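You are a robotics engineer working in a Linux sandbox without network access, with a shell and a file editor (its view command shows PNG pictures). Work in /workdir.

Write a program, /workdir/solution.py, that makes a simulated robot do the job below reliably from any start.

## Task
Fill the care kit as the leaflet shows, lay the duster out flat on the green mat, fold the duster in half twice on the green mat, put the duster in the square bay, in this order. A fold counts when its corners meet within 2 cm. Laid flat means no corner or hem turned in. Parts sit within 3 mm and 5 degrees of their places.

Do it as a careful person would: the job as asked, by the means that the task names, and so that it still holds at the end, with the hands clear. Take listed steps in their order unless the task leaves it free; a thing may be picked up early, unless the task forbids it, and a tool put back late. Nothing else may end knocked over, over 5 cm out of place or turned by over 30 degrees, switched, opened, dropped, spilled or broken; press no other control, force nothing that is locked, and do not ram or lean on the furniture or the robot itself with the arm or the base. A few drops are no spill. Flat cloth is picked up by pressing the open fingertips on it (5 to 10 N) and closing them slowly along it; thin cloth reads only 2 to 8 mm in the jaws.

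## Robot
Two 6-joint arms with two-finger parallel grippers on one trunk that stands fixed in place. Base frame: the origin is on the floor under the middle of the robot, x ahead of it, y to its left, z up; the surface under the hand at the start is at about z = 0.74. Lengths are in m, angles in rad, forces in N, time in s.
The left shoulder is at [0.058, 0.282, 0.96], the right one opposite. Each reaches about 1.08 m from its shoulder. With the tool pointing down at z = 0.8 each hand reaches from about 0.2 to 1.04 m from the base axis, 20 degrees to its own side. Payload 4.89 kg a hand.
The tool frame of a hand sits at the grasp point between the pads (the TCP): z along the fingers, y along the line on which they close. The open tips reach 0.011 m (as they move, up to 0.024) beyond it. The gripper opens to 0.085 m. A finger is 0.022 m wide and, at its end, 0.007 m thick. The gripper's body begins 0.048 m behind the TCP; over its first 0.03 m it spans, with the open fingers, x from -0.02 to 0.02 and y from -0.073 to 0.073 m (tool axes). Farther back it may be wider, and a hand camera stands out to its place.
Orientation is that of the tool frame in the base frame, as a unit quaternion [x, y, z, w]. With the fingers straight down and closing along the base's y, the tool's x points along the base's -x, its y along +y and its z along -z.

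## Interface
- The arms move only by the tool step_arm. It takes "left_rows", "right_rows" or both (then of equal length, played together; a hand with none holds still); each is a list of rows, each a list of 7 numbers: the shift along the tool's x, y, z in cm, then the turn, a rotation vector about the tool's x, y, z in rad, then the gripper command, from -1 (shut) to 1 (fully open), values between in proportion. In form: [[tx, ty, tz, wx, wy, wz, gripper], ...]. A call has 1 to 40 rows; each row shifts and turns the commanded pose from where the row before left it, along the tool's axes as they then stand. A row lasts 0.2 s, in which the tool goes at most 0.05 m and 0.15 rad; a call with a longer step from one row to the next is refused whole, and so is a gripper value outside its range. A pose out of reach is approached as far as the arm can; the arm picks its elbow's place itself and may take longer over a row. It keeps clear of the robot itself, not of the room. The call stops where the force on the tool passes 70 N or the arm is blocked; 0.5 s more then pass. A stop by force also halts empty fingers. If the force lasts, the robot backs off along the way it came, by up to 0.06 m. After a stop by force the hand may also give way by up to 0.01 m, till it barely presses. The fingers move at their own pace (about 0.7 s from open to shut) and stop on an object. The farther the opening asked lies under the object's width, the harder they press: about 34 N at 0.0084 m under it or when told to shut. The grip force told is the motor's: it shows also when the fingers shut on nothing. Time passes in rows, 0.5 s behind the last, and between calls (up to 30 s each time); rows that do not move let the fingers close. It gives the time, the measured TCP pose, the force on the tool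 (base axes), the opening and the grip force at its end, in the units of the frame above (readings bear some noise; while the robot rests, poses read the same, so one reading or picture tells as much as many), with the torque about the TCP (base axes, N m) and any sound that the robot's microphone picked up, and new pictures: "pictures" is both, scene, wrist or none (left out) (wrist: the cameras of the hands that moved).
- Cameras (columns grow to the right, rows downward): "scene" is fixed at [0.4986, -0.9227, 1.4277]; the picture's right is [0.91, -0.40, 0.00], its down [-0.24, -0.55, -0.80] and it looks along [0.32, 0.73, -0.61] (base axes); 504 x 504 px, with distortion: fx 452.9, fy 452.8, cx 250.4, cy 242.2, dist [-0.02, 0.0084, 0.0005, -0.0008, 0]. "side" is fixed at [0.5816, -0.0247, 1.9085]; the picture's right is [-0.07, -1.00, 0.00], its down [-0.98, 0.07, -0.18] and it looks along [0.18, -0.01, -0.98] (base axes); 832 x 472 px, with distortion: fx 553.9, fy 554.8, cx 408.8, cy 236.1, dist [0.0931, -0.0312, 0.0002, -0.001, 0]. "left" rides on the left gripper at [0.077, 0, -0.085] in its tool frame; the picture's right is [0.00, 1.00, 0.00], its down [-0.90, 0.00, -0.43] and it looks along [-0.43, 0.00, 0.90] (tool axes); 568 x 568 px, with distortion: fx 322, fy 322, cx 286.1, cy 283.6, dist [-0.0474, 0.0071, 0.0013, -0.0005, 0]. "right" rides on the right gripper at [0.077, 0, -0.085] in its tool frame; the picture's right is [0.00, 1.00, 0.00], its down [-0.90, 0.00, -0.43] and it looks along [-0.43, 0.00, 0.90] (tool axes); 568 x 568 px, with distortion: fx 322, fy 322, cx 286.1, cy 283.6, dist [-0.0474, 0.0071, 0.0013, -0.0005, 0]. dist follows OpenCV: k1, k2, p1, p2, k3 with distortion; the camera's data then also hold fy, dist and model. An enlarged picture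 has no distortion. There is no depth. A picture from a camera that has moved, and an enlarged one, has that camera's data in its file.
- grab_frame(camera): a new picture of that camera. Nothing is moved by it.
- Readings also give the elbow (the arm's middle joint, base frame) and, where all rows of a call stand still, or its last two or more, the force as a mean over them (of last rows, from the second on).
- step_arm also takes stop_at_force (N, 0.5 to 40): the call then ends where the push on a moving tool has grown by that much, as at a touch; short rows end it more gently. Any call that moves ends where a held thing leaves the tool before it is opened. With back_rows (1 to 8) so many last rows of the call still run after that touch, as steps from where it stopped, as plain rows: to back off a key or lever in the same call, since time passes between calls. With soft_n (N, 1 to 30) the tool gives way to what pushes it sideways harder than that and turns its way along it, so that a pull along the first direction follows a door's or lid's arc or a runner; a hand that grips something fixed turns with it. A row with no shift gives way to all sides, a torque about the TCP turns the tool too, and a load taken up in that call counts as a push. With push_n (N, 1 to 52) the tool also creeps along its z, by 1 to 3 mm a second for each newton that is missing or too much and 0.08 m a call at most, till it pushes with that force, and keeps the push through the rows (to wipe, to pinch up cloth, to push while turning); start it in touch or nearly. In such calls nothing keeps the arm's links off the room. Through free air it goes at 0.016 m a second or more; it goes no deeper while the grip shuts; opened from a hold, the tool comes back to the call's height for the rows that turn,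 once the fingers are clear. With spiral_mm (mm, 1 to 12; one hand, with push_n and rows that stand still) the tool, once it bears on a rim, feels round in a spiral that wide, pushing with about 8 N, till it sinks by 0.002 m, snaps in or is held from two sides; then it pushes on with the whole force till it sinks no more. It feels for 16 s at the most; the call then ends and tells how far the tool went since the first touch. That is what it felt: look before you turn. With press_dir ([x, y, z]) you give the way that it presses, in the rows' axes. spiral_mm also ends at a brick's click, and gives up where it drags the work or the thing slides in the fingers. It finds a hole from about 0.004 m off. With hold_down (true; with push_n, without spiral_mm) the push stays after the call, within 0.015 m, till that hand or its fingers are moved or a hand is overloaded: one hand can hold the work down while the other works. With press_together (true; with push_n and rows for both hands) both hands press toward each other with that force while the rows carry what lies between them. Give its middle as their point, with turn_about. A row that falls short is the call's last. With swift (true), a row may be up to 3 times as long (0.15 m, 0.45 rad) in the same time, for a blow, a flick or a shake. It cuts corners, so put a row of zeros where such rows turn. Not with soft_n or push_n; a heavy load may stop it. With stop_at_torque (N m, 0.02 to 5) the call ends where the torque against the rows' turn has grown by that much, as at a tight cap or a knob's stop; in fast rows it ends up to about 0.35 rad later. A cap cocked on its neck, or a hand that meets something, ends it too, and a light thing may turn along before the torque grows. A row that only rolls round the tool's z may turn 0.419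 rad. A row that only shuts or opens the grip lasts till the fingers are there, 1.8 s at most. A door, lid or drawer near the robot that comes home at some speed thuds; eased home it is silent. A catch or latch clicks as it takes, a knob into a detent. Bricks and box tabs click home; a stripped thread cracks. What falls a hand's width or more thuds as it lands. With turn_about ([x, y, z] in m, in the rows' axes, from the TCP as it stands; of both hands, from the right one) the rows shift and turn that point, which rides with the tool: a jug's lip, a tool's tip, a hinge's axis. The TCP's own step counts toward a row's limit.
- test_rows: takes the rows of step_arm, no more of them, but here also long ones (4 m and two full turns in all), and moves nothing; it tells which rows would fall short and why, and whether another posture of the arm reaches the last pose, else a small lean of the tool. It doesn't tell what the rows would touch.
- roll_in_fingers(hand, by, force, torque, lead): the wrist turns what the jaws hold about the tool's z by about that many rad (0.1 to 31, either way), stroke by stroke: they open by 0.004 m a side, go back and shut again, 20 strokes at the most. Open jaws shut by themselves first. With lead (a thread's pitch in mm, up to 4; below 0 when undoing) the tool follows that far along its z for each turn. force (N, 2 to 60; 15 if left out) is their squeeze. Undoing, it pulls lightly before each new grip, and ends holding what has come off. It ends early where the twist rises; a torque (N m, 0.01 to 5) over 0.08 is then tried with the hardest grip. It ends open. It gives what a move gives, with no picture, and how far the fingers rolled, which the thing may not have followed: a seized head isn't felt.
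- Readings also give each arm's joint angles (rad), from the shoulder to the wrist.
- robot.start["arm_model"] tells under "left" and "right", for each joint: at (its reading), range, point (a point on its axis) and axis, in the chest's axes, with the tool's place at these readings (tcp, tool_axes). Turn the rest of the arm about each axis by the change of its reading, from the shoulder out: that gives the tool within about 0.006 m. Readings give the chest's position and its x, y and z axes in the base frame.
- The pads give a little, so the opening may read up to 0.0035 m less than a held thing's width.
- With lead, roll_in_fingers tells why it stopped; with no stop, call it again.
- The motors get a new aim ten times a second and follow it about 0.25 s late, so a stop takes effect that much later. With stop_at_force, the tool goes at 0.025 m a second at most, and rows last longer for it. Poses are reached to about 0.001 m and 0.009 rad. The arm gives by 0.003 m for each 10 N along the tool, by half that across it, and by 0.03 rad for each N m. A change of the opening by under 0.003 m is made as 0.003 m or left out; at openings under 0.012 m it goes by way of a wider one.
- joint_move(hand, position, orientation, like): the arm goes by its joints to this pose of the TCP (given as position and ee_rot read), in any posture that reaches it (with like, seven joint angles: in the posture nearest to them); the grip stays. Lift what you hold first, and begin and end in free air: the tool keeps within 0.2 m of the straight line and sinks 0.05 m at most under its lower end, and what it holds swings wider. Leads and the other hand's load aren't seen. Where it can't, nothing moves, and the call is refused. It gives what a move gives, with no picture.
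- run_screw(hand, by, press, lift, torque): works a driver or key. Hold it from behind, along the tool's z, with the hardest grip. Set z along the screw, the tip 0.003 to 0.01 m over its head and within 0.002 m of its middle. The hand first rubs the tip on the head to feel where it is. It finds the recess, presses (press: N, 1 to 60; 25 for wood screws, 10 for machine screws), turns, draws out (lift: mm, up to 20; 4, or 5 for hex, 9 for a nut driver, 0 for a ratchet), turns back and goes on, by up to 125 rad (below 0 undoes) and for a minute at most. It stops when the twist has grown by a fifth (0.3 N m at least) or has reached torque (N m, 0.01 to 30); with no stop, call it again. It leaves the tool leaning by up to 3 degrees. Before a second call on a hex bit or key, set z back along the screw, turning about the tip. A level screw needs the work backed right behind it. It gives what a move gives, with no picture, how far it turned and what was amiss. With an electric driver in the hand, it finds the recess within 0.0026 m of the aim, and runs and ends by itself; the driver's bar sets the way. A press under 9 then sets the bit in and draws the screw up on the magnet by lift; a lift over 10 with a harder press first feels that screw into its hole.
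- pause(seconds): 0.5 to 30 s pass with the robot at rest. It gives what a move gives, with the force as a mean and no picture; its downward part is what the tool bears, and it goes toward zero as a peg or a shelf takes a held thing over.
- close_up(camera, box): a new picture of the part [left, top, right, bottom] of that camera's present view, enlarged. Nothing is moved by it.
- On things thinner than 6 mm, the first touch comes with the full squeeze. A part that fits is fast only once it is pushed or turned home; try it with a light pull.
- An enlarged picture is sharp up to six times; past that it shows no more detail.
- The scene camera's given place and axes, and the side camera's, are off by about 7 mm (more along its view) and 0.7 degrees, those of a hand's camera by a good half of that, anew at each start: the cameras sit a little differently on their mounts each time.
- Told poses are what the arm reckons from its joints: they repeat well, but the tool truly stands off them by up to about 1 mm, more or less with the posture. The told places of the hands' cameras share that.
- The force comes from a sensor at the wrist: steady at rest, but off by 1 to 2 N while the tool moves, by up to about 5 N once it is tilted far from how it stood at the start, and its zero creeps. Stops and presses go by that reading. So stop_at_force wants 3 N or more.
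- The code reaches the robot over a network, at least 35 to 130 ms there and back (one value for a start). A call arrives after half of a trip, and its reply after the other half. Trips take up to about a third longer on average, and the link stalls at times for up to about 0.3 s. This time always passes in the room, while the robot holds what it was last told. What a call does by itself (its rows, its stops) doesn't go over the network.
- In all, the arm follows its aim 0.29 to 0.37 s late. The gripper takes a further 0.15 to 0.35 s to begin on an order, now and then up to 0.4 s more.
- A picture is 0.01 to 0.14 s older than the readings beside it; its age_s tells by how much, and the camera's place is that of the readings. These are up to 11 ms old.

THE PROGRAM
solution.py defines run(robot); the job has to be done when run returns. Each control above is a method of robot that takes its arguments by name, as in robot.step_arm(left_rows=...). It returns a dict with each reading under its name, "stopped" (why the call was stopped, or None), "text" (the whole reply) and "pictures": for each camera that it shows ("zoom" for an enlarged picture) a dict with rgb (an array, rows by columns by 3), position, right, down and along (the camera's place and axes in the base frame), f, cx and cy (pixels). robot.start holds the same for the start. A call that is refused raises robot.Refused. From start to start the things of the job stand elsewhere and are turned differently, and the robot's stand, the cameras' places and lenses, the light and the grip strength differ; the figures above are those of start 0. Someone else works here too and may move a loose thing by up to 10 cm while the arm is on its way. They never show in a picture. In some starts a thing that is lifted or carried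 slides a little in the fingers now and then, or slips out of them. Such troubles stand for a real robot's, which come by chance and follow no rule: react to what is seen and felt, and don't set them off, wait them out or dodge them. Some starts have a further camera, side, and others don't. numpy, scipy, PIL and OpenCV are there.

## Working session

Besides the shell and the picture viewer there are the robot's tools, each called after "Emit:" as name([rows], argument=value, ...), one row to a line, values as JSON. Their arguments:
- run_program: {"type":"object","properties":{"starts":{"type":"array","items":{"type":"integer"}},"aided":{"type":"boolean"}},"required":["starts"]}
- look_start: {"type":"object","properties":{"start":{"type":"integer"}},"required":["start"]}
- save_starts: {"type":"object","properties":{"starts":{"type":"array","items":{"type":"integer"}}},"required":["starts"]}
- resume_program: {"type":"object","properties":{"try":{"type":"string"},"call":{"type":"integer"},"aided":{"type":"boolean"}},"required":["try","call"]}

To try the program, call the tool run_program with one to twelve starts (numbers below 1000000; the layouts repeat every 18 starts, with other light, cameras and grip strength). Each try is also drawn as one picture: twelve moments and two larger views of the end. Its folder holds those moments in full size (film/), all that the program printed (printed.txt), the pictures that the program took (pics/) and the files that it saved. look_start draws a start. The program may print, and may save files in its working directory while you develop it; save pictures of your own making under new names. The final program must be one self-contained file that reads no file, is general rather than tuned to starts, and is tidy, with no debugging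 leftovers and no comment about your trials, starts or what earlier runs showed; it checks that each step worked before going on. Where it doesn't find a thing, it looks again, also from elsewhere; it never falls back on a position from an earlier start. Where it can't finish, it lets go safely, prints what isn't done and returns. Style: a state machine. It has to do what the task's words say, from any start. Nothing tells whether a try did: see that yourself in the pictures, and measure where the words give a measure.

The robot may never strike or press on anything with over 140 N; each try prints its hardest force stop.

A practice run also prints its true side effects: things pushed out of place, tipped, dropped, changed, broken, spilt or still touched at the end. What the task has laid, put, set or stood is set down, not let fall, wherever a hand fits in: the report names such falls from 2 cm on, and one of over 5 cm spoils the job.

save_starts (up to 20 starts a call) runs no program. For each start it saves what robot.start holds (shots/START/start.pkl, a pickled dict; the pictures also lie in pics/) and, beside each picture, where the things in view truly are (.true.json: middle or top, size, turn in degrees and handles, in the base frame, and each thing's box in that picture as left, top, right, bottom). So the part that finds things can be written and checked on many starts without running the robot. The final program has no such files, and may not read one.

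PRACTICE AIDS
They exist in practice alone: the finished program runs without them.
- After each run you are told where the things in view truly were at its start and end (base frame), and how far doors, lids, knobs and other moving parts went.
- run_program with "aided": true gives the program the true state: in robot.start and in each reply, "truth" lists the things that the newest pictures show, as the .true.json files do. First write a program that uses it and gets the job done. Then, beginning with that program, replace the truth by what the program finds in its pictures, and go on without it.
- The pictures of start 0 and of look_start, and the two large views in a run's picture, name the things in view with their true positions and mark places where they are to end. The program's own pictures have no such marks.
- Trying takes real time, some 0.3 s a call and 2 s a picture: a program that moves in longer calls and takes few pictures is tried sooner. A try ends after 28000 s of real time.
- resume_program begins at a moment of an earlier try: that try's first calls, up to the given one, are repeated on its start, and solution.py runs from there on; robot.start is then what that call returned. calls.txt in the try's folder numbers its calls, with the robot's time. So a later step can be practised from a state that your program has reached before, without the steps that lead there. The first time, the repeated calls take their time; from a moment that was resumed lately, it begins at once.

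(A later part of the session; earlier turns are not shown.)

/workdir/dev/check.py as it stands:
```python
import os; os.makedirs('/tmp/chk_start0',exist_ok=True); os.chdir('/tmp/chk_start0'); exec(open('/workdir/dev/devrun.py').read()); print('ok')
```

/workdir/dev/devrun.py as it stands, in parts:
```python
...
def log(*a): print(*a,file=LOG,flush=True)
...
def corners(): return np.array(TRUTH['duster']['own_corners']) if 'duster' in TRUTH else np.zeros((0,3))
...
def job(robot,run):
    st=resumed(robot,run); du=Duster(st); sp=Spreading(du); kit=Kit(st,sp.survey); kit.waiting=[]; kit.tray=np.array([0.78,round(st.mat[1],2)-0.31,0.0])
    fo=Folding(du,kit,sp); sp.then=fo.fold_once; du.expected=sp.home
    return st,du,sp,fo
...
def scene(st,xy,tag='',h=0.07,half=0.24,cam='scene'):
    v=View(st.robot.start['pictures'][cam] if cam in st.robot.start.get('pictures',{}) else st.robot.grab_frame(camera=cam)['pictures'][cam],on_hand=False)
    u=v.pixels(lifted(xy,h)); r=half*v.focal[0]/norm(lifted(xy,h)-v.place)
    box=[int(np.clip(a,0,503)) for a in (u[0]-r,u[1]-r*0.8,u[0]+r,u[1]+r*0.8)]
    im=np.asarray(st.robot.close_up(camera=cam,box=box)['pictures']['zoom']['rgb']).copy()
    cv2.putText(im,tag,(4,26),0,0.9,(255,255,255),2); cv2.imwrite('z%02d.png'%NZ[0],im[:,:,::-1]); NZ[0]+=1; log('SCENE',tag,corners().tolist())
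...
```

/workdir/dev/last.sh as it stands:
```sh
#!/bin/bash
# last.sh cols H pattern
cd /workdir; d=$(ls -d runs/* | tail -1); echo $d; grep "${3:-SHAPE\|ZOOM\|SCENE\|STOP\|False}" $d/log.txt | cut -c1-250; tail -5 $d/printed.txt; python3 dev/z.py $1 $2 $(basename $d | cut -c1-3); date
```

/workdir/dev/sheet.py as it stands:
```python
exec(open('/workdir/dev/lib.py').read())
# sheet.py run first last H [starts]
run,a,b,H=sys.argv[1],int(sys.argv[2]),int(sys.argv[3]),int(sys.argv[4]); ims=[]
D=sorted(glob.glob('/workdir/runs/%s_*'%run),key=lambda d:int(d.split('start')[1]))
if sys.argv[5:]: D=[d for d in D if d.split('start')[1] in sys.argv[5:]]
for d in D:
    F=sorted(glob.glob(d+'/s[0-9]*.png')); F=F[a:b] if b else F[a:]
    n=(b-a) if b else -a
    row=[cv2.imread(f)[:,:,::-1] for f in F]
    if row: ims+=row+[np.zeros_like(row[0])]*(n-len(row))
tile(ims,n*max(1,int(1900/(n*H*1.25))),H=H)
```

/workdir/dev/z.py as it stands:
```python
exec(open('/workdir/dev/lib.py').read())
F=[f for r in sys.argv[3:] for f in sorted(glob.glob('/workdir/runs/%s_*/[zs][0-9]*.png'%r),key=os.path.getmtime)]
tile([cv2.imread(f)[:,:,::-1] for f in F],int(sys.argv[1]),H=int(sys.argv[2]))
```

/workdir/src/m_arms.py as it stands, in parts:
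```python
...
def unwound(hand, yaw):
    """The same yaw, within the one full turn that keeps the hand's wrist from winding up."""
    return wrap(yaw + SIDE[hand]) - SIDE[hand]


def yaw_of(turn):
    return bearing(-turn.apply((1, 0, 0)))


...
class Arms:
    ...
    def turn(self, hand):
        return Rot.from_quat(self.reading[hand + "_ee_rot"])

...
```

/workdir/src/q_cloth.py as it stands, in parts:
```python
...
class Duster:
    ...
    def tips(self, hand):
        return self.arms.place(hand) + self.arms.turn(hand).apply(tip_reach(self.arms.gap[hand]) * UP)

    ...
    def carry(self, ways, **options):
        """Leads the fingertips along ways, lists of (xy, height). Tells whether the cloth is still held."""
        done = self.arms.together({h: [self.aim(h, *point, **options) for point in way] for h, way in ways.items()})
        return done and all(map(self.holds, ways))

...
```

View /workdir/dev/m.png

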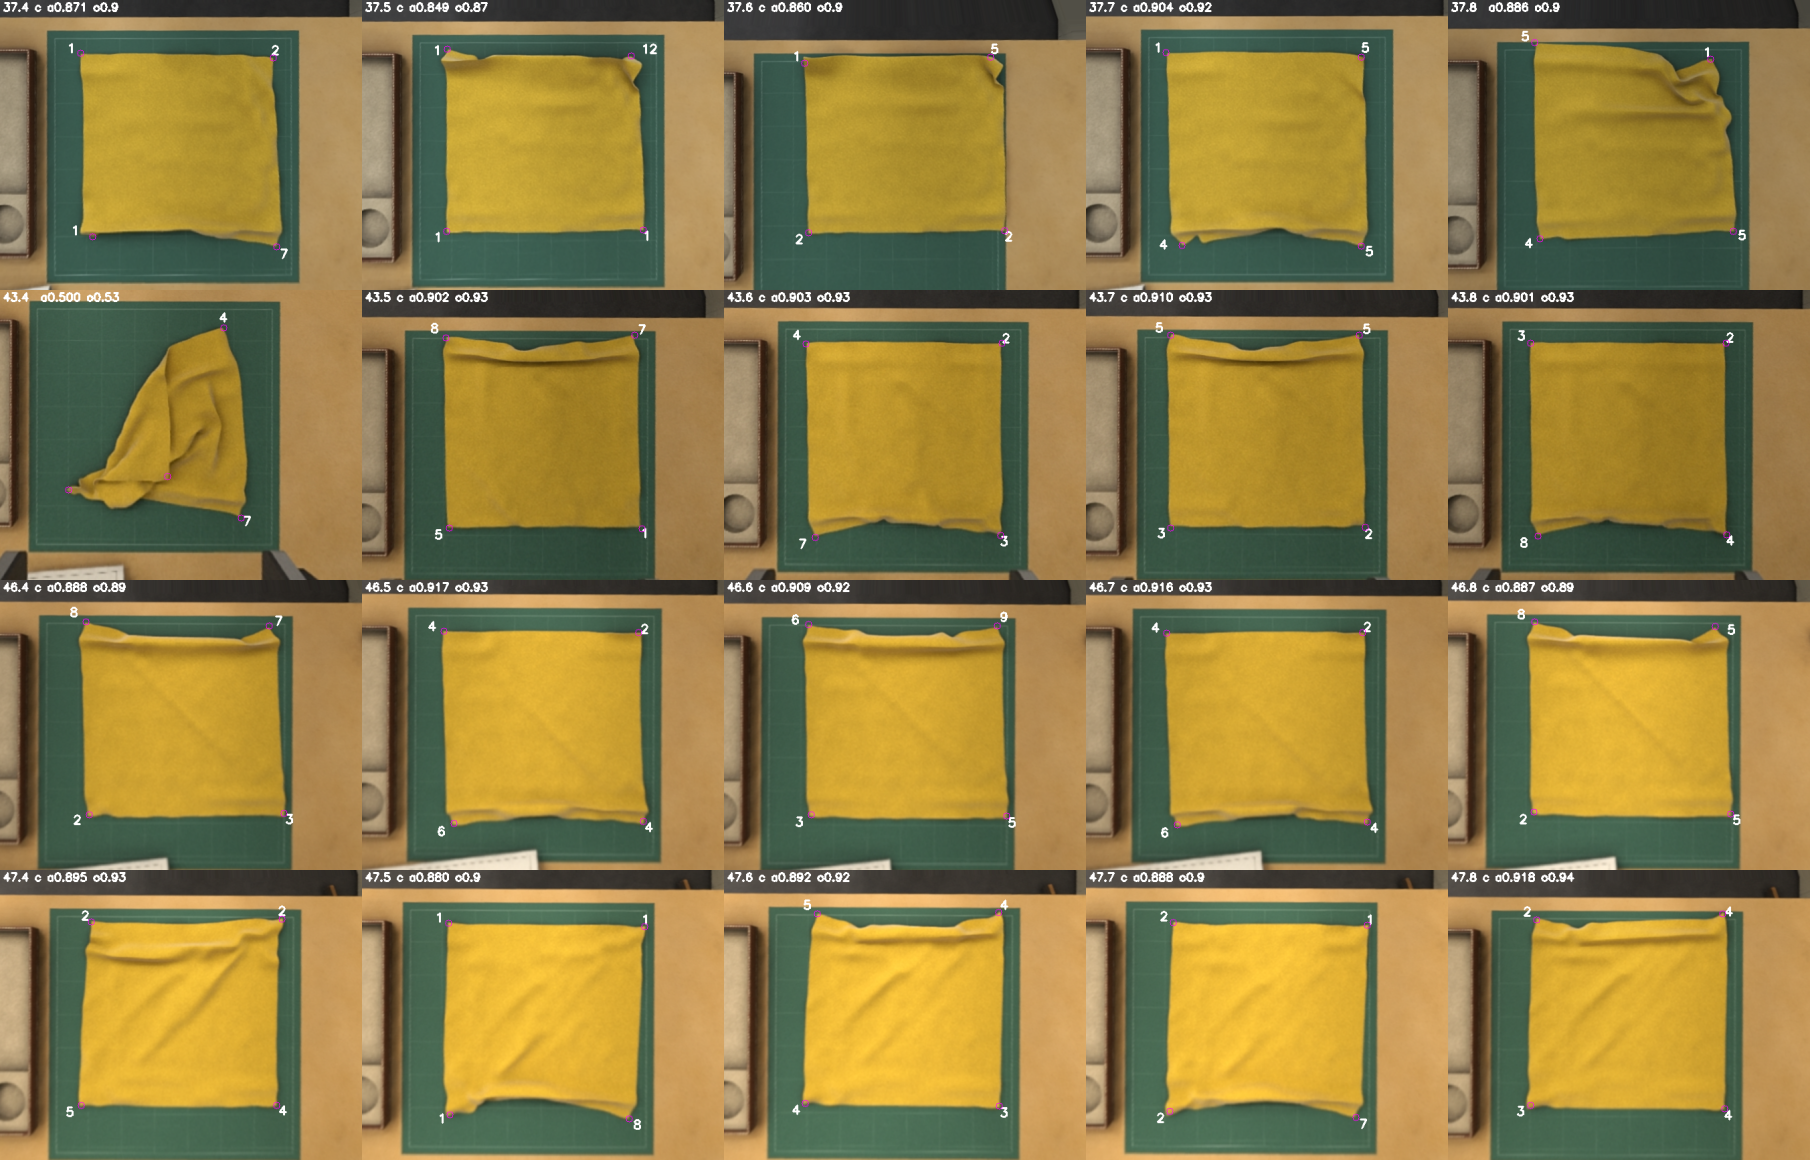

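```bash
cd /workdir; python3 dev/sheet.py 031 -4 0 330 38 41 42 43 44 45; for s in 38 41 42 43 44 45; do echo $s; grep SHAPE runs/031_start$s/log.txt | tail -3 | sed 's/.*box/box/' | cut -c1-200; grep "fold_again\|<pack" runs/031_start$s/log.txt | grep "push_n\|carry<" | cut -c1-200; done
```

```text
38
box [0.7379, -0.0085, 0.003] [147.0, 294.0] flaw 4 cuts [4, 8, 1, 3] D [10, 13, 289, 295, 299, 285] corners [[0.806, 0.142, 0.75], [0.803, 0.138, 0.741], [0.799, -0.157, 0.741], [0.807, -0.147, 0.741]
box [0.7246, -0.0731, -0.0124] [149.0, 151.0] flaw 4 cuts [5, 2, 7, 4] D [10, 37, 32, 6, 12, 31] corners [[0.796, -0.001, 0.751], [0.792, -0.003, 0.742], [0.79, 0.003, 0.741], [0.802, -0.032, 0.747]]
box [0.743, -0.3435, -0.0685] [154.0, 153.0] flaw 8 cuts [2, 6, 17, 7] D [19, 20, 12, 6, 25, 14] corners [[0.823, -0.292, 0.76], [0.814, -0.277, 0.752], [0.813, -0.271, 0.751], [0.816, -0.291, 0.75]]
   #127 t=327/722 pinch<fold_again {'push_n': 9} l[0.6758, -0.009, 0.7622] F[-1.4, 0.6, 10.2] w65.6 r[0.7894, -0.0077, 0.76] F[-1.8, -0.7, 10.4] w66.0 
   #128 t=336/761 pinch<fold_again {'push_n': 9} l[0.6749, -0.0087, 0.7684] F[2.4, 0.8, 9.7] w7.3 r[0.7895, -0.0069, 0.7671] F[-0.5, 1.1, 9.5] w4.4 
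   #129 t=339/780 carry<fold_again  l[0.6741, -0.0081, 0.9002] F[0.8, 0.6, -1.3] w6.8 r[0.789, -0.0073, 0.8984] F[-0.2, -0.4, -0.6] w4.4 
   #130 t=344/807 carry<fold_again  l[0.657, -0.1198, 0.7793] F[1.7, 0.2, -0.2] w6.8 r[0.7732, -0.1207, 0.7769] F[-0.4, -0.2, 0.3] w4.4 
   #140 t=367/858 pinch<pack {'push_n': 9} r[0.7233, -0.1275, 0.763] F[-1.2, 1.3, 10.0] w51.3 
   #141 t=370/873 pinch<pack {'push_n': 9} r[0.7244, -0.1112, 0.7673] F[-0.9, -2.7, 8.7] w3.3 
   #142 t=371/882 carry<pack  r[0.7232, -0.1408, 0.8101] F[0.9, 0.0, -0.6] w3.3 
   #143 t=376/907 carry<pack  r[0.7396, -0.3795, 0.7912] F[0.1, 0.3, -0.2] w3.3 
41
box [0.7387, -0.0891, 0.0074] [146.0, 296.0] flaw 2 cuts [2, 1, 6, 3] D [293, 290, 12, 10, 295, 288] corners [[0.799, 0.059, 0.741], [0.806, -0.234, 0.741], [0.811, -0.236, 0.749], [0.81, 0.054, 0.741
box [0.7266, -0.1799, -0.0081] [150.0, 152.0] flaw 13 cuts [0, 7, 6] D [7, 37, 5, 29, 32, 11] corners [[0.793, -0.112, 0.742], [0.787, -0.116, 0.741], [0.795, -0.144, 0.741], [0.793, -0.107, 0.742]]
box [0.7412, -0.4214, 0.0233] [153.0, 149.0] flaw 3 cuts [2, 7, 5, 4] D [6, 10, 12, 5, 6, 11] corners [[0.811, -0.348, 0.75], [0.806, -0.351, 0.748], [0.811, -0.352, 0.746], [0.811, -0.36, 0.752]]
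   #154 t=399/859 pinch<fold_again {'push_n': 9} l[0.6773, -0.0899, 0.7622] F[-3.5, -0.1, 8.5] w66.1 r[0.7897, -0.0887, 0.7603] F[-0.9, -0.6, 7.0] w65.5 
   #155 t=408/900 pinch<fold_again {'push_n': 9} l[0.6764, -0.0899, 0.7684] F[-0.2, 0.1, 9.3] w4.3 r[0.7901, -0.0888, 0.7668] F[0.0, -1.0, 8.4] w4.3 
   #156 t=411/921 carry<fold_again  l[0.6753, -0.089, 0.9003] F[-0.9, -0.6, -0.6] w4.1 r[0.7901, -0.089, 0.8993] F[-1.3, -0.6, -0.1] w4.3 
   #157 t=416/968 carry<fold_again  l[0.6592, -0.2202, 0.7792] F[-0.1, 0.0, -0.3] w4.1 r[0.7741, -0.221, 0.7774] F[-2.3, 0.3, 4.8] w4.3 
   #167 t=437/1033 pinch<pack {'push_n': 9} r[0.7262, -0.2373, 0.7639] F[-1.5, 0.4, 5.6] w49.9 
   #168 t=441/1068 pinch<pack {'push_n': 9} r[0.7269, -0.2201, 0.7677] F[1.0, -1.7, 9.0] w9.9 
   #169 t=442/1082 carry<pack  r[0.726, -0.2498, 0.81] F[-1.2, 0.1, 0.7] w9.6 
   #170 t=447/1111 carry<pack  r[0.7385, -0.4787, 0.7896] F[-0.6, -0.5, 0.7] w9.6 
42
box [0.7405, 0.0303, 0.0177] [152.0, 303.0] flaw 5 cuts [3, 1, 2] D [295, 297, 16, 37, 313, 281] corners [[0.807, 0.187, 0.741], [0.821, -0.108, 0.741], [0.788, -0.125, 0.741], [0.802, 0.172, 0.741]]
box [0.7305, -0.0271, -0.0509] [157.0, 151.0] flaw 8 cuts [8, 6, 4] D [40, 20, 23, 44, 34, 45] corners [[0.805, 0.048, 0.745], [0.815, 0.009, 0.745], [0.776, 0.03, 0.741], [0.785, 0.041, 0.755]]
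box [0.7423, -0.2745, -0.0668] [154.0, 169.0] flaw 11 cuts [9, 4, 4] D [6, 34, 24, 47, 44, 23] corners [[0.82, -0.217, 0.75], [0.819, -0.222, 0.747], [0.786, -0.189, 0.746], [0.797, -0.22, 0.754]]
   #212 t=556/1202 pinch<fold_again {'push_n': 9} l[0.7952, 0.0314, 0.7587] F[-2.1, 0.3, 11.1] w66.1 r[0.6745, 0.0293, 0.7622] F[-1.2, -1.5, 6.3] w65.2 
   #213 t=562/1237 pinch<fold_again {'push_n': 9} l[0.7956, 0.0321, 0.7663] F[-0.6, -1.0, 9.4] w5.9 r[0.6742, 0.0299, 0.768] F[1.4, -1.5, 9.3] w3.2 
   #214 t=565/1260 carry<fold_again  l[0.7955, 0.0309, 0.8977] F[-1.0, -1.1, -1.3] w3.2 r[0.6752, 0.029, 0.9015] F[1.0, -2.0, 0.7] w2.9 
   #215 t=570/1298 carry<fold_again  l[0.7772, -0.0696, 0.7773] F[-1.5, -1.2, 1.9] w3.2 r[0.6566, -0.0695, 0.7788] F[0.7, -1.1, 3.4] w3.2 
   #225 t=593/1350 pinch<pack {'push_n': 9} r[0.7281, -0.0846, 0.7638] F[-0.3, 0.0, 7.2] w50.4 
   #226 t=599/1389 pinch<pack {'push_n': 9} r[0.7297, -0.0681, 0.7677] F[0.0, -1.3, 8.1] w3.6 
   #227 t=601/1397 carry<pack  r[0.7272, -0.098, 0.8096] F[-0.1, 0.1, 0.1] w3.2 
   #228 t=605/1418 carry<pack  r[0.7377, -0.3293, 0.7898] F[0.2, 0.2, 0.7] w3.2 
43
box [0.7338, -0.008, -0.0089] [146.0, 297.0] flaw 2 cuts [2, 6, 3, 3] D [290, 294, 9, 9, 298, 286] corners [[0.797, -0.156, 0.745], [0.8, 0.134, 0.741], [0.805, 0.142, 0.742], [0.805, -0.152, 0.746]]
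box [0.7199, -0.0778, 0.0107] [150.0, 152.0] flaw 16 cuts [1, 7, 12] D [9, 19, 26, 7, 13, 17] corners [[0.778, 0.001, 0.741], [0.785, -0.005, 0.741], [0.791, -0.002, 0.742], [0.792, -0.021, 0.741]]
box [0.7453, -0.3405, -0.1547] [157.0, 144.0] flaw 4 cuts [4, 3, 9, 14] D [9, 15, 23, 13, 21, 16] corners [[0.812, -0.275, 0.746], [0.819, -0.28, 0.746], [0.831, -0.285, 0.746], [0.821, -0.296, 0.746]
   #236 t=596/1527 pinch<fold_again {'push_n': 9} l[0.6729, -0.0078, 0.7611] F[-0.7, -0.6, 5.9] w65.5 r[0.7855, -0.0077, 0.7588] F[-2.1, -0.4, 9.6] w66.0 
   #237 t=605/1569 pinch<fold_again {'push_n': 9} l[0.6726, -0.0073, 0.7673] F[1.2, -0.2, 10.6] w4.0 r[0.7855, -0.0069, 0.7656] F[2.1, 0.9, 8.6] w4.5 
   #238 t=608/1590 carry<fold_again  l[0.672, -0.0067, 0.9015] F[0.8, -0.3, -0.7] w4.0 r[0.7854, -0.0079, 0.8992] F[-0.1, 0.2, 0.0] w4.5 
   #239 t=612/1620 carry<fold_again  l[0.6569, -0.1217, 0.7797] F[0.3, 0.1, 0.2] w4.0 r[0.7704, -0.1217, 0.7772] F[0.0, 0.4, 0.8] w4.5 
   #249 t=633/1675 pinch<pack {'push_n': 9} r[0.7198, -0.1329, 0.7624] F[-1.9, 0.9, 8.9] w50.8 
   #250 t=636/1696 pinch<pack {'push_n': 9} r[0.7203, -0.1173, 0.7665] F[-0.9, -2.2, 10.2] w3.5 
   #251 t=638/1706 carry<pack  r[0.7205, -0.1462, 0.8095] F[0.1, 0.5, -0.2] w3.2 
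   #252 t=642/1732 carry<pack  r[0.7375, -0.3794, 0.7896] F[-0.3, 0.6, -0.7] w3.2 
44
box [0.7313, -0.0889, -0.0005] [144.0, 294.0] flaw 2 cuts [4, 3, 4, 4] D [10, 12, 295, 290, 297, 288] corners [[0.796, 0.059, 0.746], [0.803, 0.052, 0.748], [0.802, -0.238, 0.753], [0.799, -0.236, 0.7
box [0.7227, -0.1723, 0.0018] [147.0, 150.0] flaw 12 cuts [1, 5, 3] D [8, 16, 14, 25, 27, 16] corners [[0.79, -0.1, 0.746], [0.789, -0.103, 0.753], [0.775, -0.122, 0.744], [0.788, -0.113, 0.741]]
box [0.7391, -0.4466, -0.0131] [149.0, 144.0] flaw 3 cuts [5, 1, 3, 8] D [7, 3, 6, 9, 8, 8] corners [[0.813, -0.379, 0.753], [0.809, -0.384, 0.755], [0.81, -0.382, 0.746], [0.812, -0.382, 0.748]]
   #201 t=516/1195 pinch<fold_again {'push_n': 9} l[0.671, -0.0899, 0.7609] F[-2.6, 1.3, 9.1] w66.1 r[0.7813, -0.0893, 0.7564] F[-0.9, -0.1, 5.5] w75.6 
   #202 t=524/1253 pinch<fold_again {'push_n': 9} l[0.671, -0.0893, 0.7676] F[0.9, 1.9, 10.1] w8.0 r[0.7817, -0.089, 0.7665] F[0.6, -0.6, 9.0] w4.6 
   #203 t=527/1273 carry<fold_again  l[0.6712, -0.0892, 0.9009] F[-0.6, 0.4, -0.7] w4.6 r[0.7816, -0.0892, 0.8986] F[-0.2, -0.5, -0.6] w4.6 
   #204 t=531/1293 carry<fold_again  l[0.6573, -0.2208, 0.779] F[-0.4, 0.7, 0.2] w4.6 r[0.7685, -0.2199, 0.777] F[-1.1, 0.0, 0.8] w4.6 
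   #214 t=553/1339 pinch<pack {'push_n': 9} r[0.7233, -0.2273, 0.7626] F[-1.5, 0.8, 9.4] w51.7 
   #215 t=557/1359 pinch<pack {'push_n': 9} r[0.7243, -0.2107, 0.7679] F[-0.3, -0.9, 10.1] w8.0 
   #216 t=559/1371 carry<pack  r[0.7233, -0.2396, 0.8095] F[-0.1, -0.6, -0.3] w3.4 
   #217 t=564/1394 carry<pack  r[0.7391, -0.4799, 0.7885] F[-0.7, -0.2, -0.8] w3.4 
45
box [0.7339, 0.0275, -0.0084] [145.0, 297.0] flaw 3 cuts [2, 10, 1, 2] D [6, 18, 287, 296, 299, 284] corners [[0.804, 0.176, 0.747], [0.799, 0.173, 0.745], [0.795, -0.123, 0.741], [0.805, -0.111, 0.74
box [0.7211, -0.0221, 0.0345] [151.0, 160.0] flaw 10 cuts [7, 4, 4] D [5, 58, 21, 38, 41, 21] corners [[0.791, 0.048, 0.747], [0.787, 0.047, 0.744], [0.759, 0.073, 0.741], [0.797, 0.029, 0.741]]
box [0.7354, -0.2919, 0.0306] [154.0, 162.0] flaw 7 cuts [4, 4, 2] D [7, 44, 11, 38, 43, 8] corners [[0.81, -0.231, 0.757], [0.806, -0.229, 0.751], [0.78, -0.202, 0.746], [0.81, -0.234, 0.746]]
   #152 t=387/787 pinch<fold_again {'push_n': 9} l[0.7843, 0.0266, 0.7595] F[-1.8, 0.5, 9.5] w66.0 r[0.6728, 0.028, 0.7614] F[-0.8, -1.0, 10.3] w66.0 
   #153 t=398/838 pinch<fold_again {'push_n': 9} l[0.7845, 0.0276, 0.7665] F[1.3, 0.3, 9.5] w4.4 r[0.672, 0.0289, 0.7681] F[1.6, -0.3, 10.0] w3.6 
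   #154 t=401/855 carry<fold_again  l[0.7847, 0.0277, 0.899] F[0.2, -0.7, -0.7] w4.4 r[0.6732, 0.0288, 0.8998] F[0.5, 0.5, -0.6] w3.6 
   #155 t=405/879 carry<fold_again  l[0.7708, -0.0697, 0.777] F[0.0, -0.3, 1.1] w4.4 r[0.6594, -0.0697, 0.7805] F[0.3, 0.9, 0.1] w3.6 
   #165 t=429/934 pinch<pack {'push_n': 9} r[0.7237, -0.0825, 0.7633] F[-0.7, 0.2, 7.0] w50.7 
   #166 t=435/983 pinch<pack {'push_n': 9} r[0.7241, -0.0644, 0.7688] F[-0.7, 0.5, 9.5] w6.0 
   #167 t=437/996 carry<pack  r[0.7237, -0.0953, 0.81] F[0.2, 0.4, -0.4] w3.1 
   #168 t=441/1029 carry<pack  r[0.7381, -0.3289, 0.7893] F[0.5, 0.7, 0.4] w3.1 
```

View /workdir/dev/m.png

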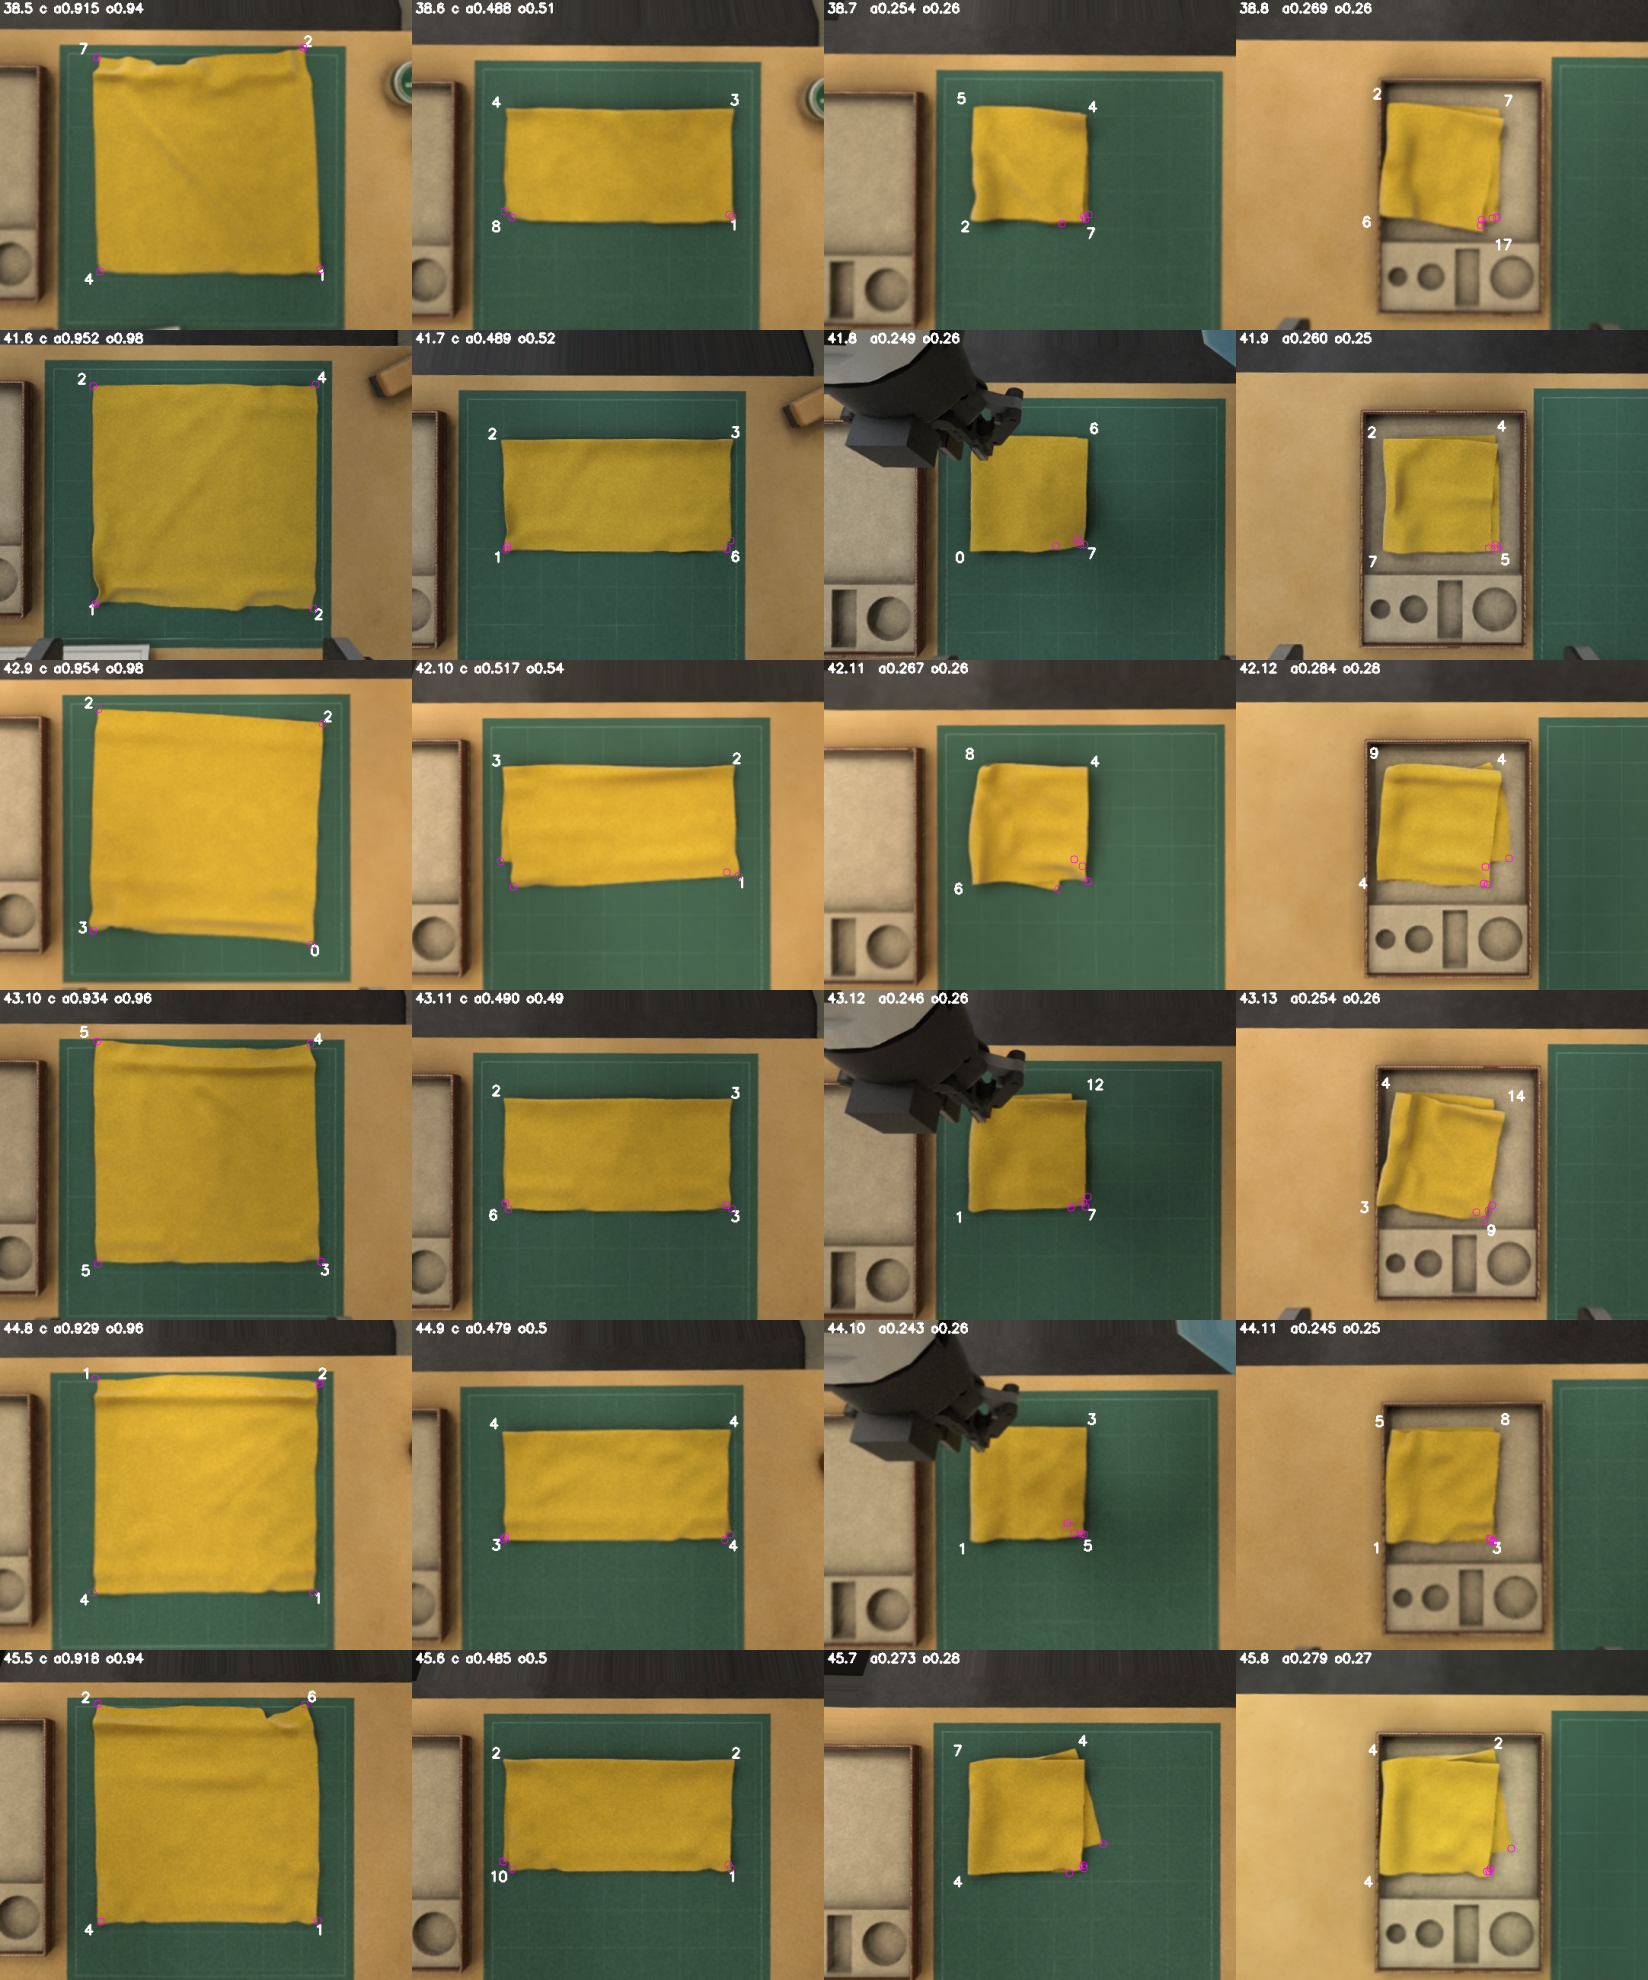

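```bash
cd /workdir; grep -n "fold_once()\|look_at_corners<lac" runs/031_start41/log.txt | tail -6 | cut -c1-150; grep -n "#15[0-7] " runs/031_start41/log.txt | cut -c1-140; sed -n 148,157p runs/031_start41/calls.txt
cat > dev/exp.py <<'EOF'
def run(robot):
    st,du,sp,fo=job(robot,'031_start41'); A=st.arms
    near,far=HANDS; du.lean[near]=0.4
    for h in HANDS: du.yaw[h]=unwound(h,yaw_of(A.turn(h)))
    held={h:du.tips(h)[:2] for h in HANDS}; log(held,du.yaw)
    def go(dy,h,pic=False):
        du.carry({k:[(held[k]+(0,dy),h)] for k in HANDS},speed=0.06)
        if pic: scene(st,held[far]+(-0.02,dy+0.02),h=0.05,half=0.12,tag='%.2f %.3f'%(dy,h))
        else: st.robot.grab_frame(camera='scene')
        log('AT',dy,h,(corners()-(0,held[far][1]+dy,0.741)).round(3).tolist())
    go(0,0.10); go(0,0.13); go(0,0.17,True); go(0.07,0.14)
    for k in range(1,9): go(0.07-0.02*k,0.14-0.013*k,k in(2,3,4,6,8))
EOF
python3 dev/check.py
```

```text
189:   #127 t=331/710 look<look_at_corners<lac  l[0.6891, 0.0047, 0.8898] F[0.1, -0.2, 0.5] w85.3 
210:fold_once() -> fold_again
211:   #142 t=373/820 look<look_at_corners<lac  r[0.7781, -0.1697, 0.8919] F[-0.9, 0.2, 1.2] w85.3 
213:   #144 t=376/825 look<look_at_corners<lac  r[0.6992, -0.1695, 0.889] F[-0.5, 0.3, 0.6] w85.3 
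216:   #147 t=384/835 look<look_at_corners<lac  l[0.7792, -0.0087, 0.8885] F[0.0, 0.4, 0.7] w85.3 
218:   #149 t=386/839 look<look_at_corners<lac  l[0.7002, -0.0103, 0.8906] F[0.7, 0.1, -0.2] w85.3 
219:   #150 pic left tin[0.625, 0.499, 0.753] brush[0.619, 0.165, 0.756] bottle[0.692, 0.489, 0.779] slicker[0.801, 0.351, 0.771] tray[0.78,
221:   #151 t=390/844 rest<pinch<fold_again  l[0.62, 0.2899, 0.9793] F[0.1, -0.8, 0.2] w85.3 r[0.6204, -0.5108, 0.9801] F[-0.5, 0.1, 0.7] w8
222:   #152 t=396/849 pinch<fold_again  l[0.673, -0.089, 0.7807] F[-1.2, -0.2, -0.2] w65.3 r[0.7891, -0.0874, 0.7782] F[-0.9, -0.2, 0.2] w65
223:   #153 t=398/855 pinch<fold_again {'stop_at_force': 4} l[0.6747, -0.0894, 0.7637] F[-1.3, -0.2, -0.3] w65.3 r[0.7896, -0.0888, 0.7608] 
224:   #154 t=399/859 pinch<fold_again {'push_n': 9} l[0.6773, -0.0899, 0.7622] F[-3.5, -0.1, 8.5] w66.1 r[0.7897, -0.0887, 0.7603] F[-0.9, 
225:   #155 t=408/900 pinch<fold_again {'push_n': 9} l[0.6764, -0.0899, 0.7684] F[-0.2, 0.1, 9.3] w4.3 r[0.7901, -0.0888, 0.7668] F[0.0, -1.
227:   #156 t=411/921 carry<fold_again  l[0.6753, -0.089, 0.9003] F[-0.9, -0.6, -0.6] w4.1 r[0.7901, -0.089, 0.8993] F[-1.3, -0.6, -0.1] w4.
229:   #157 t=416/968 carry<fold_again  l[0.6592, -0.2202, 0.7792] F[-0.1, 0.0, -0.3] w4.1 r[0.7741, -0.221, 0.7774] F[-2.3, 0.3, 4.8] w4.3 
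148 383.6 s grab_frame
149 386.5 s step_arm
150 386.6 s grab_frame
151 389.6 s step_arm
152 395.9 s step_arm
153 397.6 s step_arm
154 398.8 s step_arm
155 407.9 s step_arm
156 411.0 s step_arm
157 415.5 s step_arm
ok
```

Emit:
resume_program(try="031_start41", call=155, aided=true)

```text
start 41: the program ran to its end; ended at 427 s after 30 calls; force stops 0; side effects: care cloth is still touched; picture: runs/032_start41/film.png
truly, at the start (base frame, m): wax tin middle [0.761, 0.271, 0.753], turned -130.0 degrees; horsehair brush middle [0.619, 0.165, 0.756], turned -153.0 degrees; balm bottle middle [0.717, 0.155, 0.779], turned 28.0 degrees; edge slicker middle [0.801, 0.351, 0.771], turned -61.0 degrees; duster middle [0.873, 0.178, 0.758], its own corners [[0.896, 0.301, 0.741], [0.901, 0.198, 0.741], [0.909, 0.027, 0.741], [0.828, 0.225, 0.742]], 28% lying open; green mat top [0.79, -0.11, 0.74], turned -90.0 degrees; square bay top [0.738, -0.42, 0.745], turned -90.0 degrees; care kit tray middle [0.78, -0.42, 0.751], turned -90.0 degrees; door lever middle [0.389, 0.672, 1.021], turned to -0.0 degrees (shut 0.0, open 40.0)
truly, at the end (base frame, m): wax tin middle [0.625, 0.499, 0.753], turned -52.0 degrees; horsehair brush middle [0.619, 0.165, 0.756], turned -153.0 degrees; balm bottle middle [0.692, 0.489, 0.779], turned 111.0 degrees; edge slicker middle [0.801, 0.351, 0.771], turned -61.0 degrees; duster middle [0.742, -0.14, 0.757], its own corners [[0.814, -0.071, 0.741], [0.804, -0.081, 0.741], [0.817, -0.094, 0.741], [0.814, -0.068, 0.742]], 20% lying open; green mat top [0.79, -0.11, 0.74], turned -90.0 degrees; square bay top [0.738, -0.42, 0.745], turned -90.0 degrees; care kit tray middle [0.78, -0.42, 0.751],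 turned -90.0 degrees; care kit leaflet middle [1.073, -0.368, 0.873], turned -89.0 degrees
truly, parts that move: door lever turns from 0 (shut) to 40 (open) degrees: -0 at the start, -0 to -0 on the way, -0 at the end
```

```bash
cd /workdir; bash dev/last.sh 3 500 'AT\|STOP\|False\|^{'
```

```text
runs/032_start41
{'left': array([ 0.6859, -0.0896]), 'right': array([ 0.7903, -0.0888])} {'left': 0.002567388454012942, 'right': 3.1496087063435585}
AT 0 0.1 [[0.813, 0.065, 0.0], [0.811, -0.048, 0.0], [0.814, -0.051, 0.0], [0.813, 0.068, 0.001]]
AT 0 0.13 [[0.814, 0.001, 0.015], [0.8, -0.013, 0.011], [0.81, -0.022, 0.015], [0.815, 0.005, 0.019]]
AT 0 0.17 [[0.814, 0.001, 0.056], [0.8, -0.015, 0.051], [0.81, -0.024, 0.055], [0.814, 0.005, 0.058]]
AT 0.07 0.14 [[0.814, -0.005, 0.026], [0.8, -0.02, 0.021], [0.81, -0.028, 0.025], [0.814, -0.0, 0.028]]
AT 0.05 0.127 [[0.814, 0.004, 0.012], [0.8, -0.013, 0.008], [0.809, -0.022, 0.011], [0.814, 0.008, 0.015]]
AT 0.030000000000000006 0.11400000000000002 [[0.813, 0.008, 0.001], [0.801, -0.007, 0.0], [0.81, -0.02, 0.0], [0.813, 0.009, 0.002]]
AT 0.010000000000000009 0.101 [[0.812, 0.026, 0.0], [0.801, 0.013, 0.0], [0.811, -0.0, 0.0], [0.813, 0.036, 0.0]]
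AT -0.009999999999999995 0.08800000000000002 [[0.811, 0.049, 0.0], [0.801, 0.033, 0.0], [0.81, 0.021, 0.0], [0.812, 0.056, 0.0]]
AT -0.03 0.07500000000000001 [[0.807, 0.077, 0.0], [0.8, 0.064, 0.0], [0.81, 0.044, 0.0], [0.81, 0.081, 0.0]]
AT -0.04999999999999999 0.06200000000000001 [[0.81, 0.094, 0.0], [0.801, 0.082, 0.0], [0.814, 0.063, 0.0], [0.809, 0.1, 0.0]]
AT -0.07 0.049000000000000016 [[0.812, 0.103, 0.0], [0.803, 0.093, 0.0], [0.815, 0.079, 0.0], [0.812, 0.107, 0.001]]
AT -0.09 0.03600000000000002 [[0.814, 0.108, 0.0], [0.804, 0.098, 0.0], [0.817, 0.085, 0.0], [0.814, 0.111, 0.001]]
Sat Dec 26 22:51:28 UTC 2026
```

View /workdir/dev/m.png

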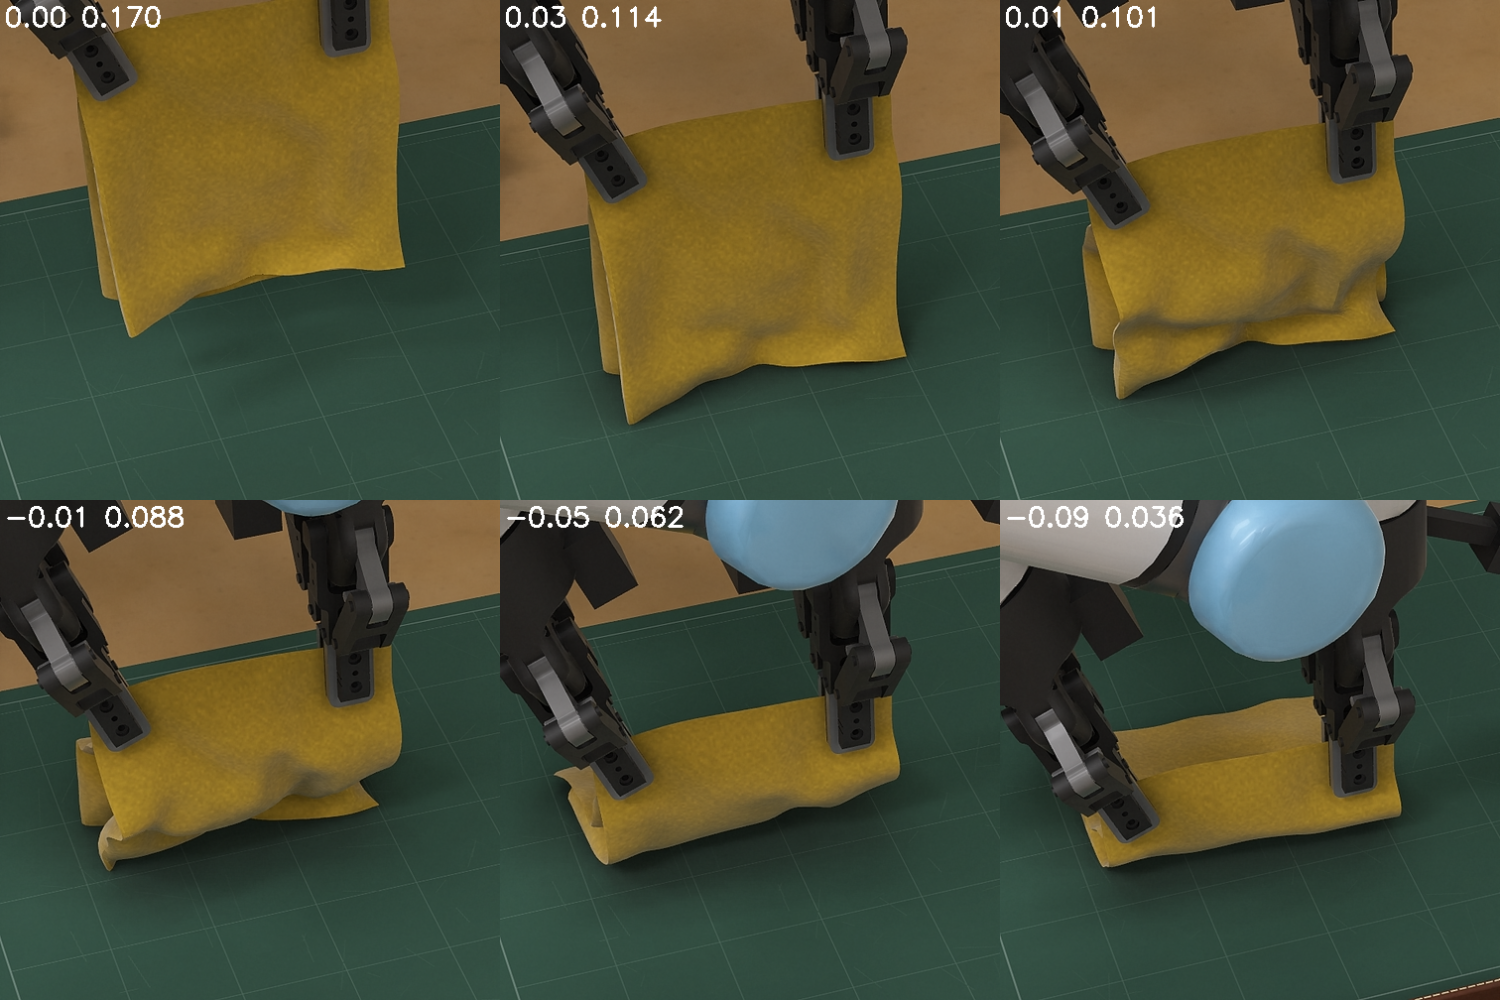

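```bash
cd /workdir; cat > dev/exp.py <<'EOF'
def run(robot):
    st,du,sp,fo=job(robot,'031_start41'); A=st.arms
    near,far=HANDS; du.lean[near]=0.4
    for h in HANDS: du.yaw[h]=unwound(h,yaw_of(A.turn(h)))
    held={h:du.tips(h)[:2] for h in HANDS}
    def go(*P,pic=False):
        du.carry({k:[(held[k]+(0,dy),h) for dy,h in P] for k in HANDS},speed=0.09); dy,h=P[-1]
        if pic: scene(st,held[far]+(-0.02,dy+0.04),h=0.04,half=0.13,tag='%.2f %.3f'%(dy,h))
        else: st.robot.grab_frame(camera='scene')
        log('AT',dy,h,(1000*(corners()-(0.8,held[far][1]+dy,0.741))).round().astype(int).tolist())
    for H in (0.10,0.085,0.07):
        go((0,0.14),(0.15,0.14),(0.12,0.118),(0.12-(0.118-H)*3,H),(-0.05,H),pic=True)
        go((-0.05-H,0.014),pic=True)
        go((-0.04,0.14))
EOF
python3 dev/check.py
```

```text
ok
```

Emit:
resume_program(try="031_start41", call=155, aided=true)

```text
start 41: the program ran to its end; ended at 443 s after 24 calls; force stops 0; side effects: care cloth is still touched; picture: runs/033_start41/film.png
truly, at the start (base frame, m): wax tin middle [0.761, 0.271, 0.753], turned -130.0 degrees; horsehair brush middle [0.619, 0.165, 0.756], turned -153.0 degrees; balm bottle middle [0.717, 0.155, 0.779], turned 28.0 degrees; edge slicker middle [0.801, 0.351, 0.771], turned -61.0 degrees; duster middle [0.873, 0.178, 0.758], its own corners [[0.896, 0.301, 0.741], [0.901, 0.198, 0.741], [0.909, 0.027, 0.741], [0.828, 0.225, 0.742]], 28% lying open; green mat top [0.79, -0.11, 0.74], turned -90.0 degrees; square bay top [0.738, -0.42, 0.745], turned -90.0 degrees; care kit tray middle [0.78, -0.42, 0.751], turned -90.0 degrees; door lever middle [0.389, 0.672, 1.021], turned to -0.0 degrees (shut 0.0, open 40.0)
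truly, at the end (base frame, m): wax tin middle [0.625, 0.499, 0.753], turned -52.0 degrees; horsehair brush middle [0.619, 0.165, 0.756], turned -153.0 degrees; balm bottle middle [0.692, 0.489, 0.779], turned 111.0 degrees; edge slicker middle [0.801, 0.351, 0.771], turned -61.0 degrees; duster middle [0.742, -0.132, 0.832], its own corners [[0.815, -0.136, 0.767], [0.805, -0.146, 0.761], [0.81, -0.151, 0.764], [0.815, -0.129, 0.769]], 7% lying open; green mat top [0.79, -0.11, 0.74], turned -90.0 degrees; square bay top [0.738, -0.42, 0.745], turned -90.0 degrees; care kit tray middle [0.78, -0.42, 0.751], turned -90.0 degrees; care kit leaflet middle [1.073, -0.368, 0.873], turned -89.0 degrees
truly, parts that move: door lever turns from 0 (shut) to 40 (open) degrees: -0 at the start, -0 to -0 on the way, -0 at the end
```

```bash
cd /workdir; bash dev/last.sh 3 450 'AT\|STOP\|False\|^{'
```

```text
runs/033_start41
AT -0.05 0.1 [[15, 54, 0], [2, 53, 0], [13, 37, 0], [16, 63, 0]]
AT -0.15000000000000002 0.014 [[13, 116, 0], [1, 114, 0], [13, 100, 0], [11, 120, 1]]
AT -0.04 0.14 [[15, -9, 27], [2, -23, 23], [11, -26, 25], [15, -2, 30]]
AT -0.05 0.085 [[15, 63, 1], [6, 62, 0], [14, 50, 0], [14, 73, 0]]
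AT -0.135 0.014 [[16, 111, 1], [7, 110, 0], [16, 99, 0], [14, 118, 2]]
AT -0.04 0.14 [[15, -6, 27], [4, -19, 22], [11, -23, 24], [15, -3, 29]]
AT -0.05 0.07 [[15, 79, 1], [9, 78, 0], [14, 70, 0], [14, 88, 0]]
AT -0.12000000000000001 0.014 [[15, 111, 2], [9, 110, 1], [14, 102, 0], [13, 118, 3]]
AT -0.04 0.14 [[14, -3, 25], [5, -14, 20], [11, -19, 23], [14, 2, 27]]
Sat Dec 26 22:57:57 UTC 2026
```

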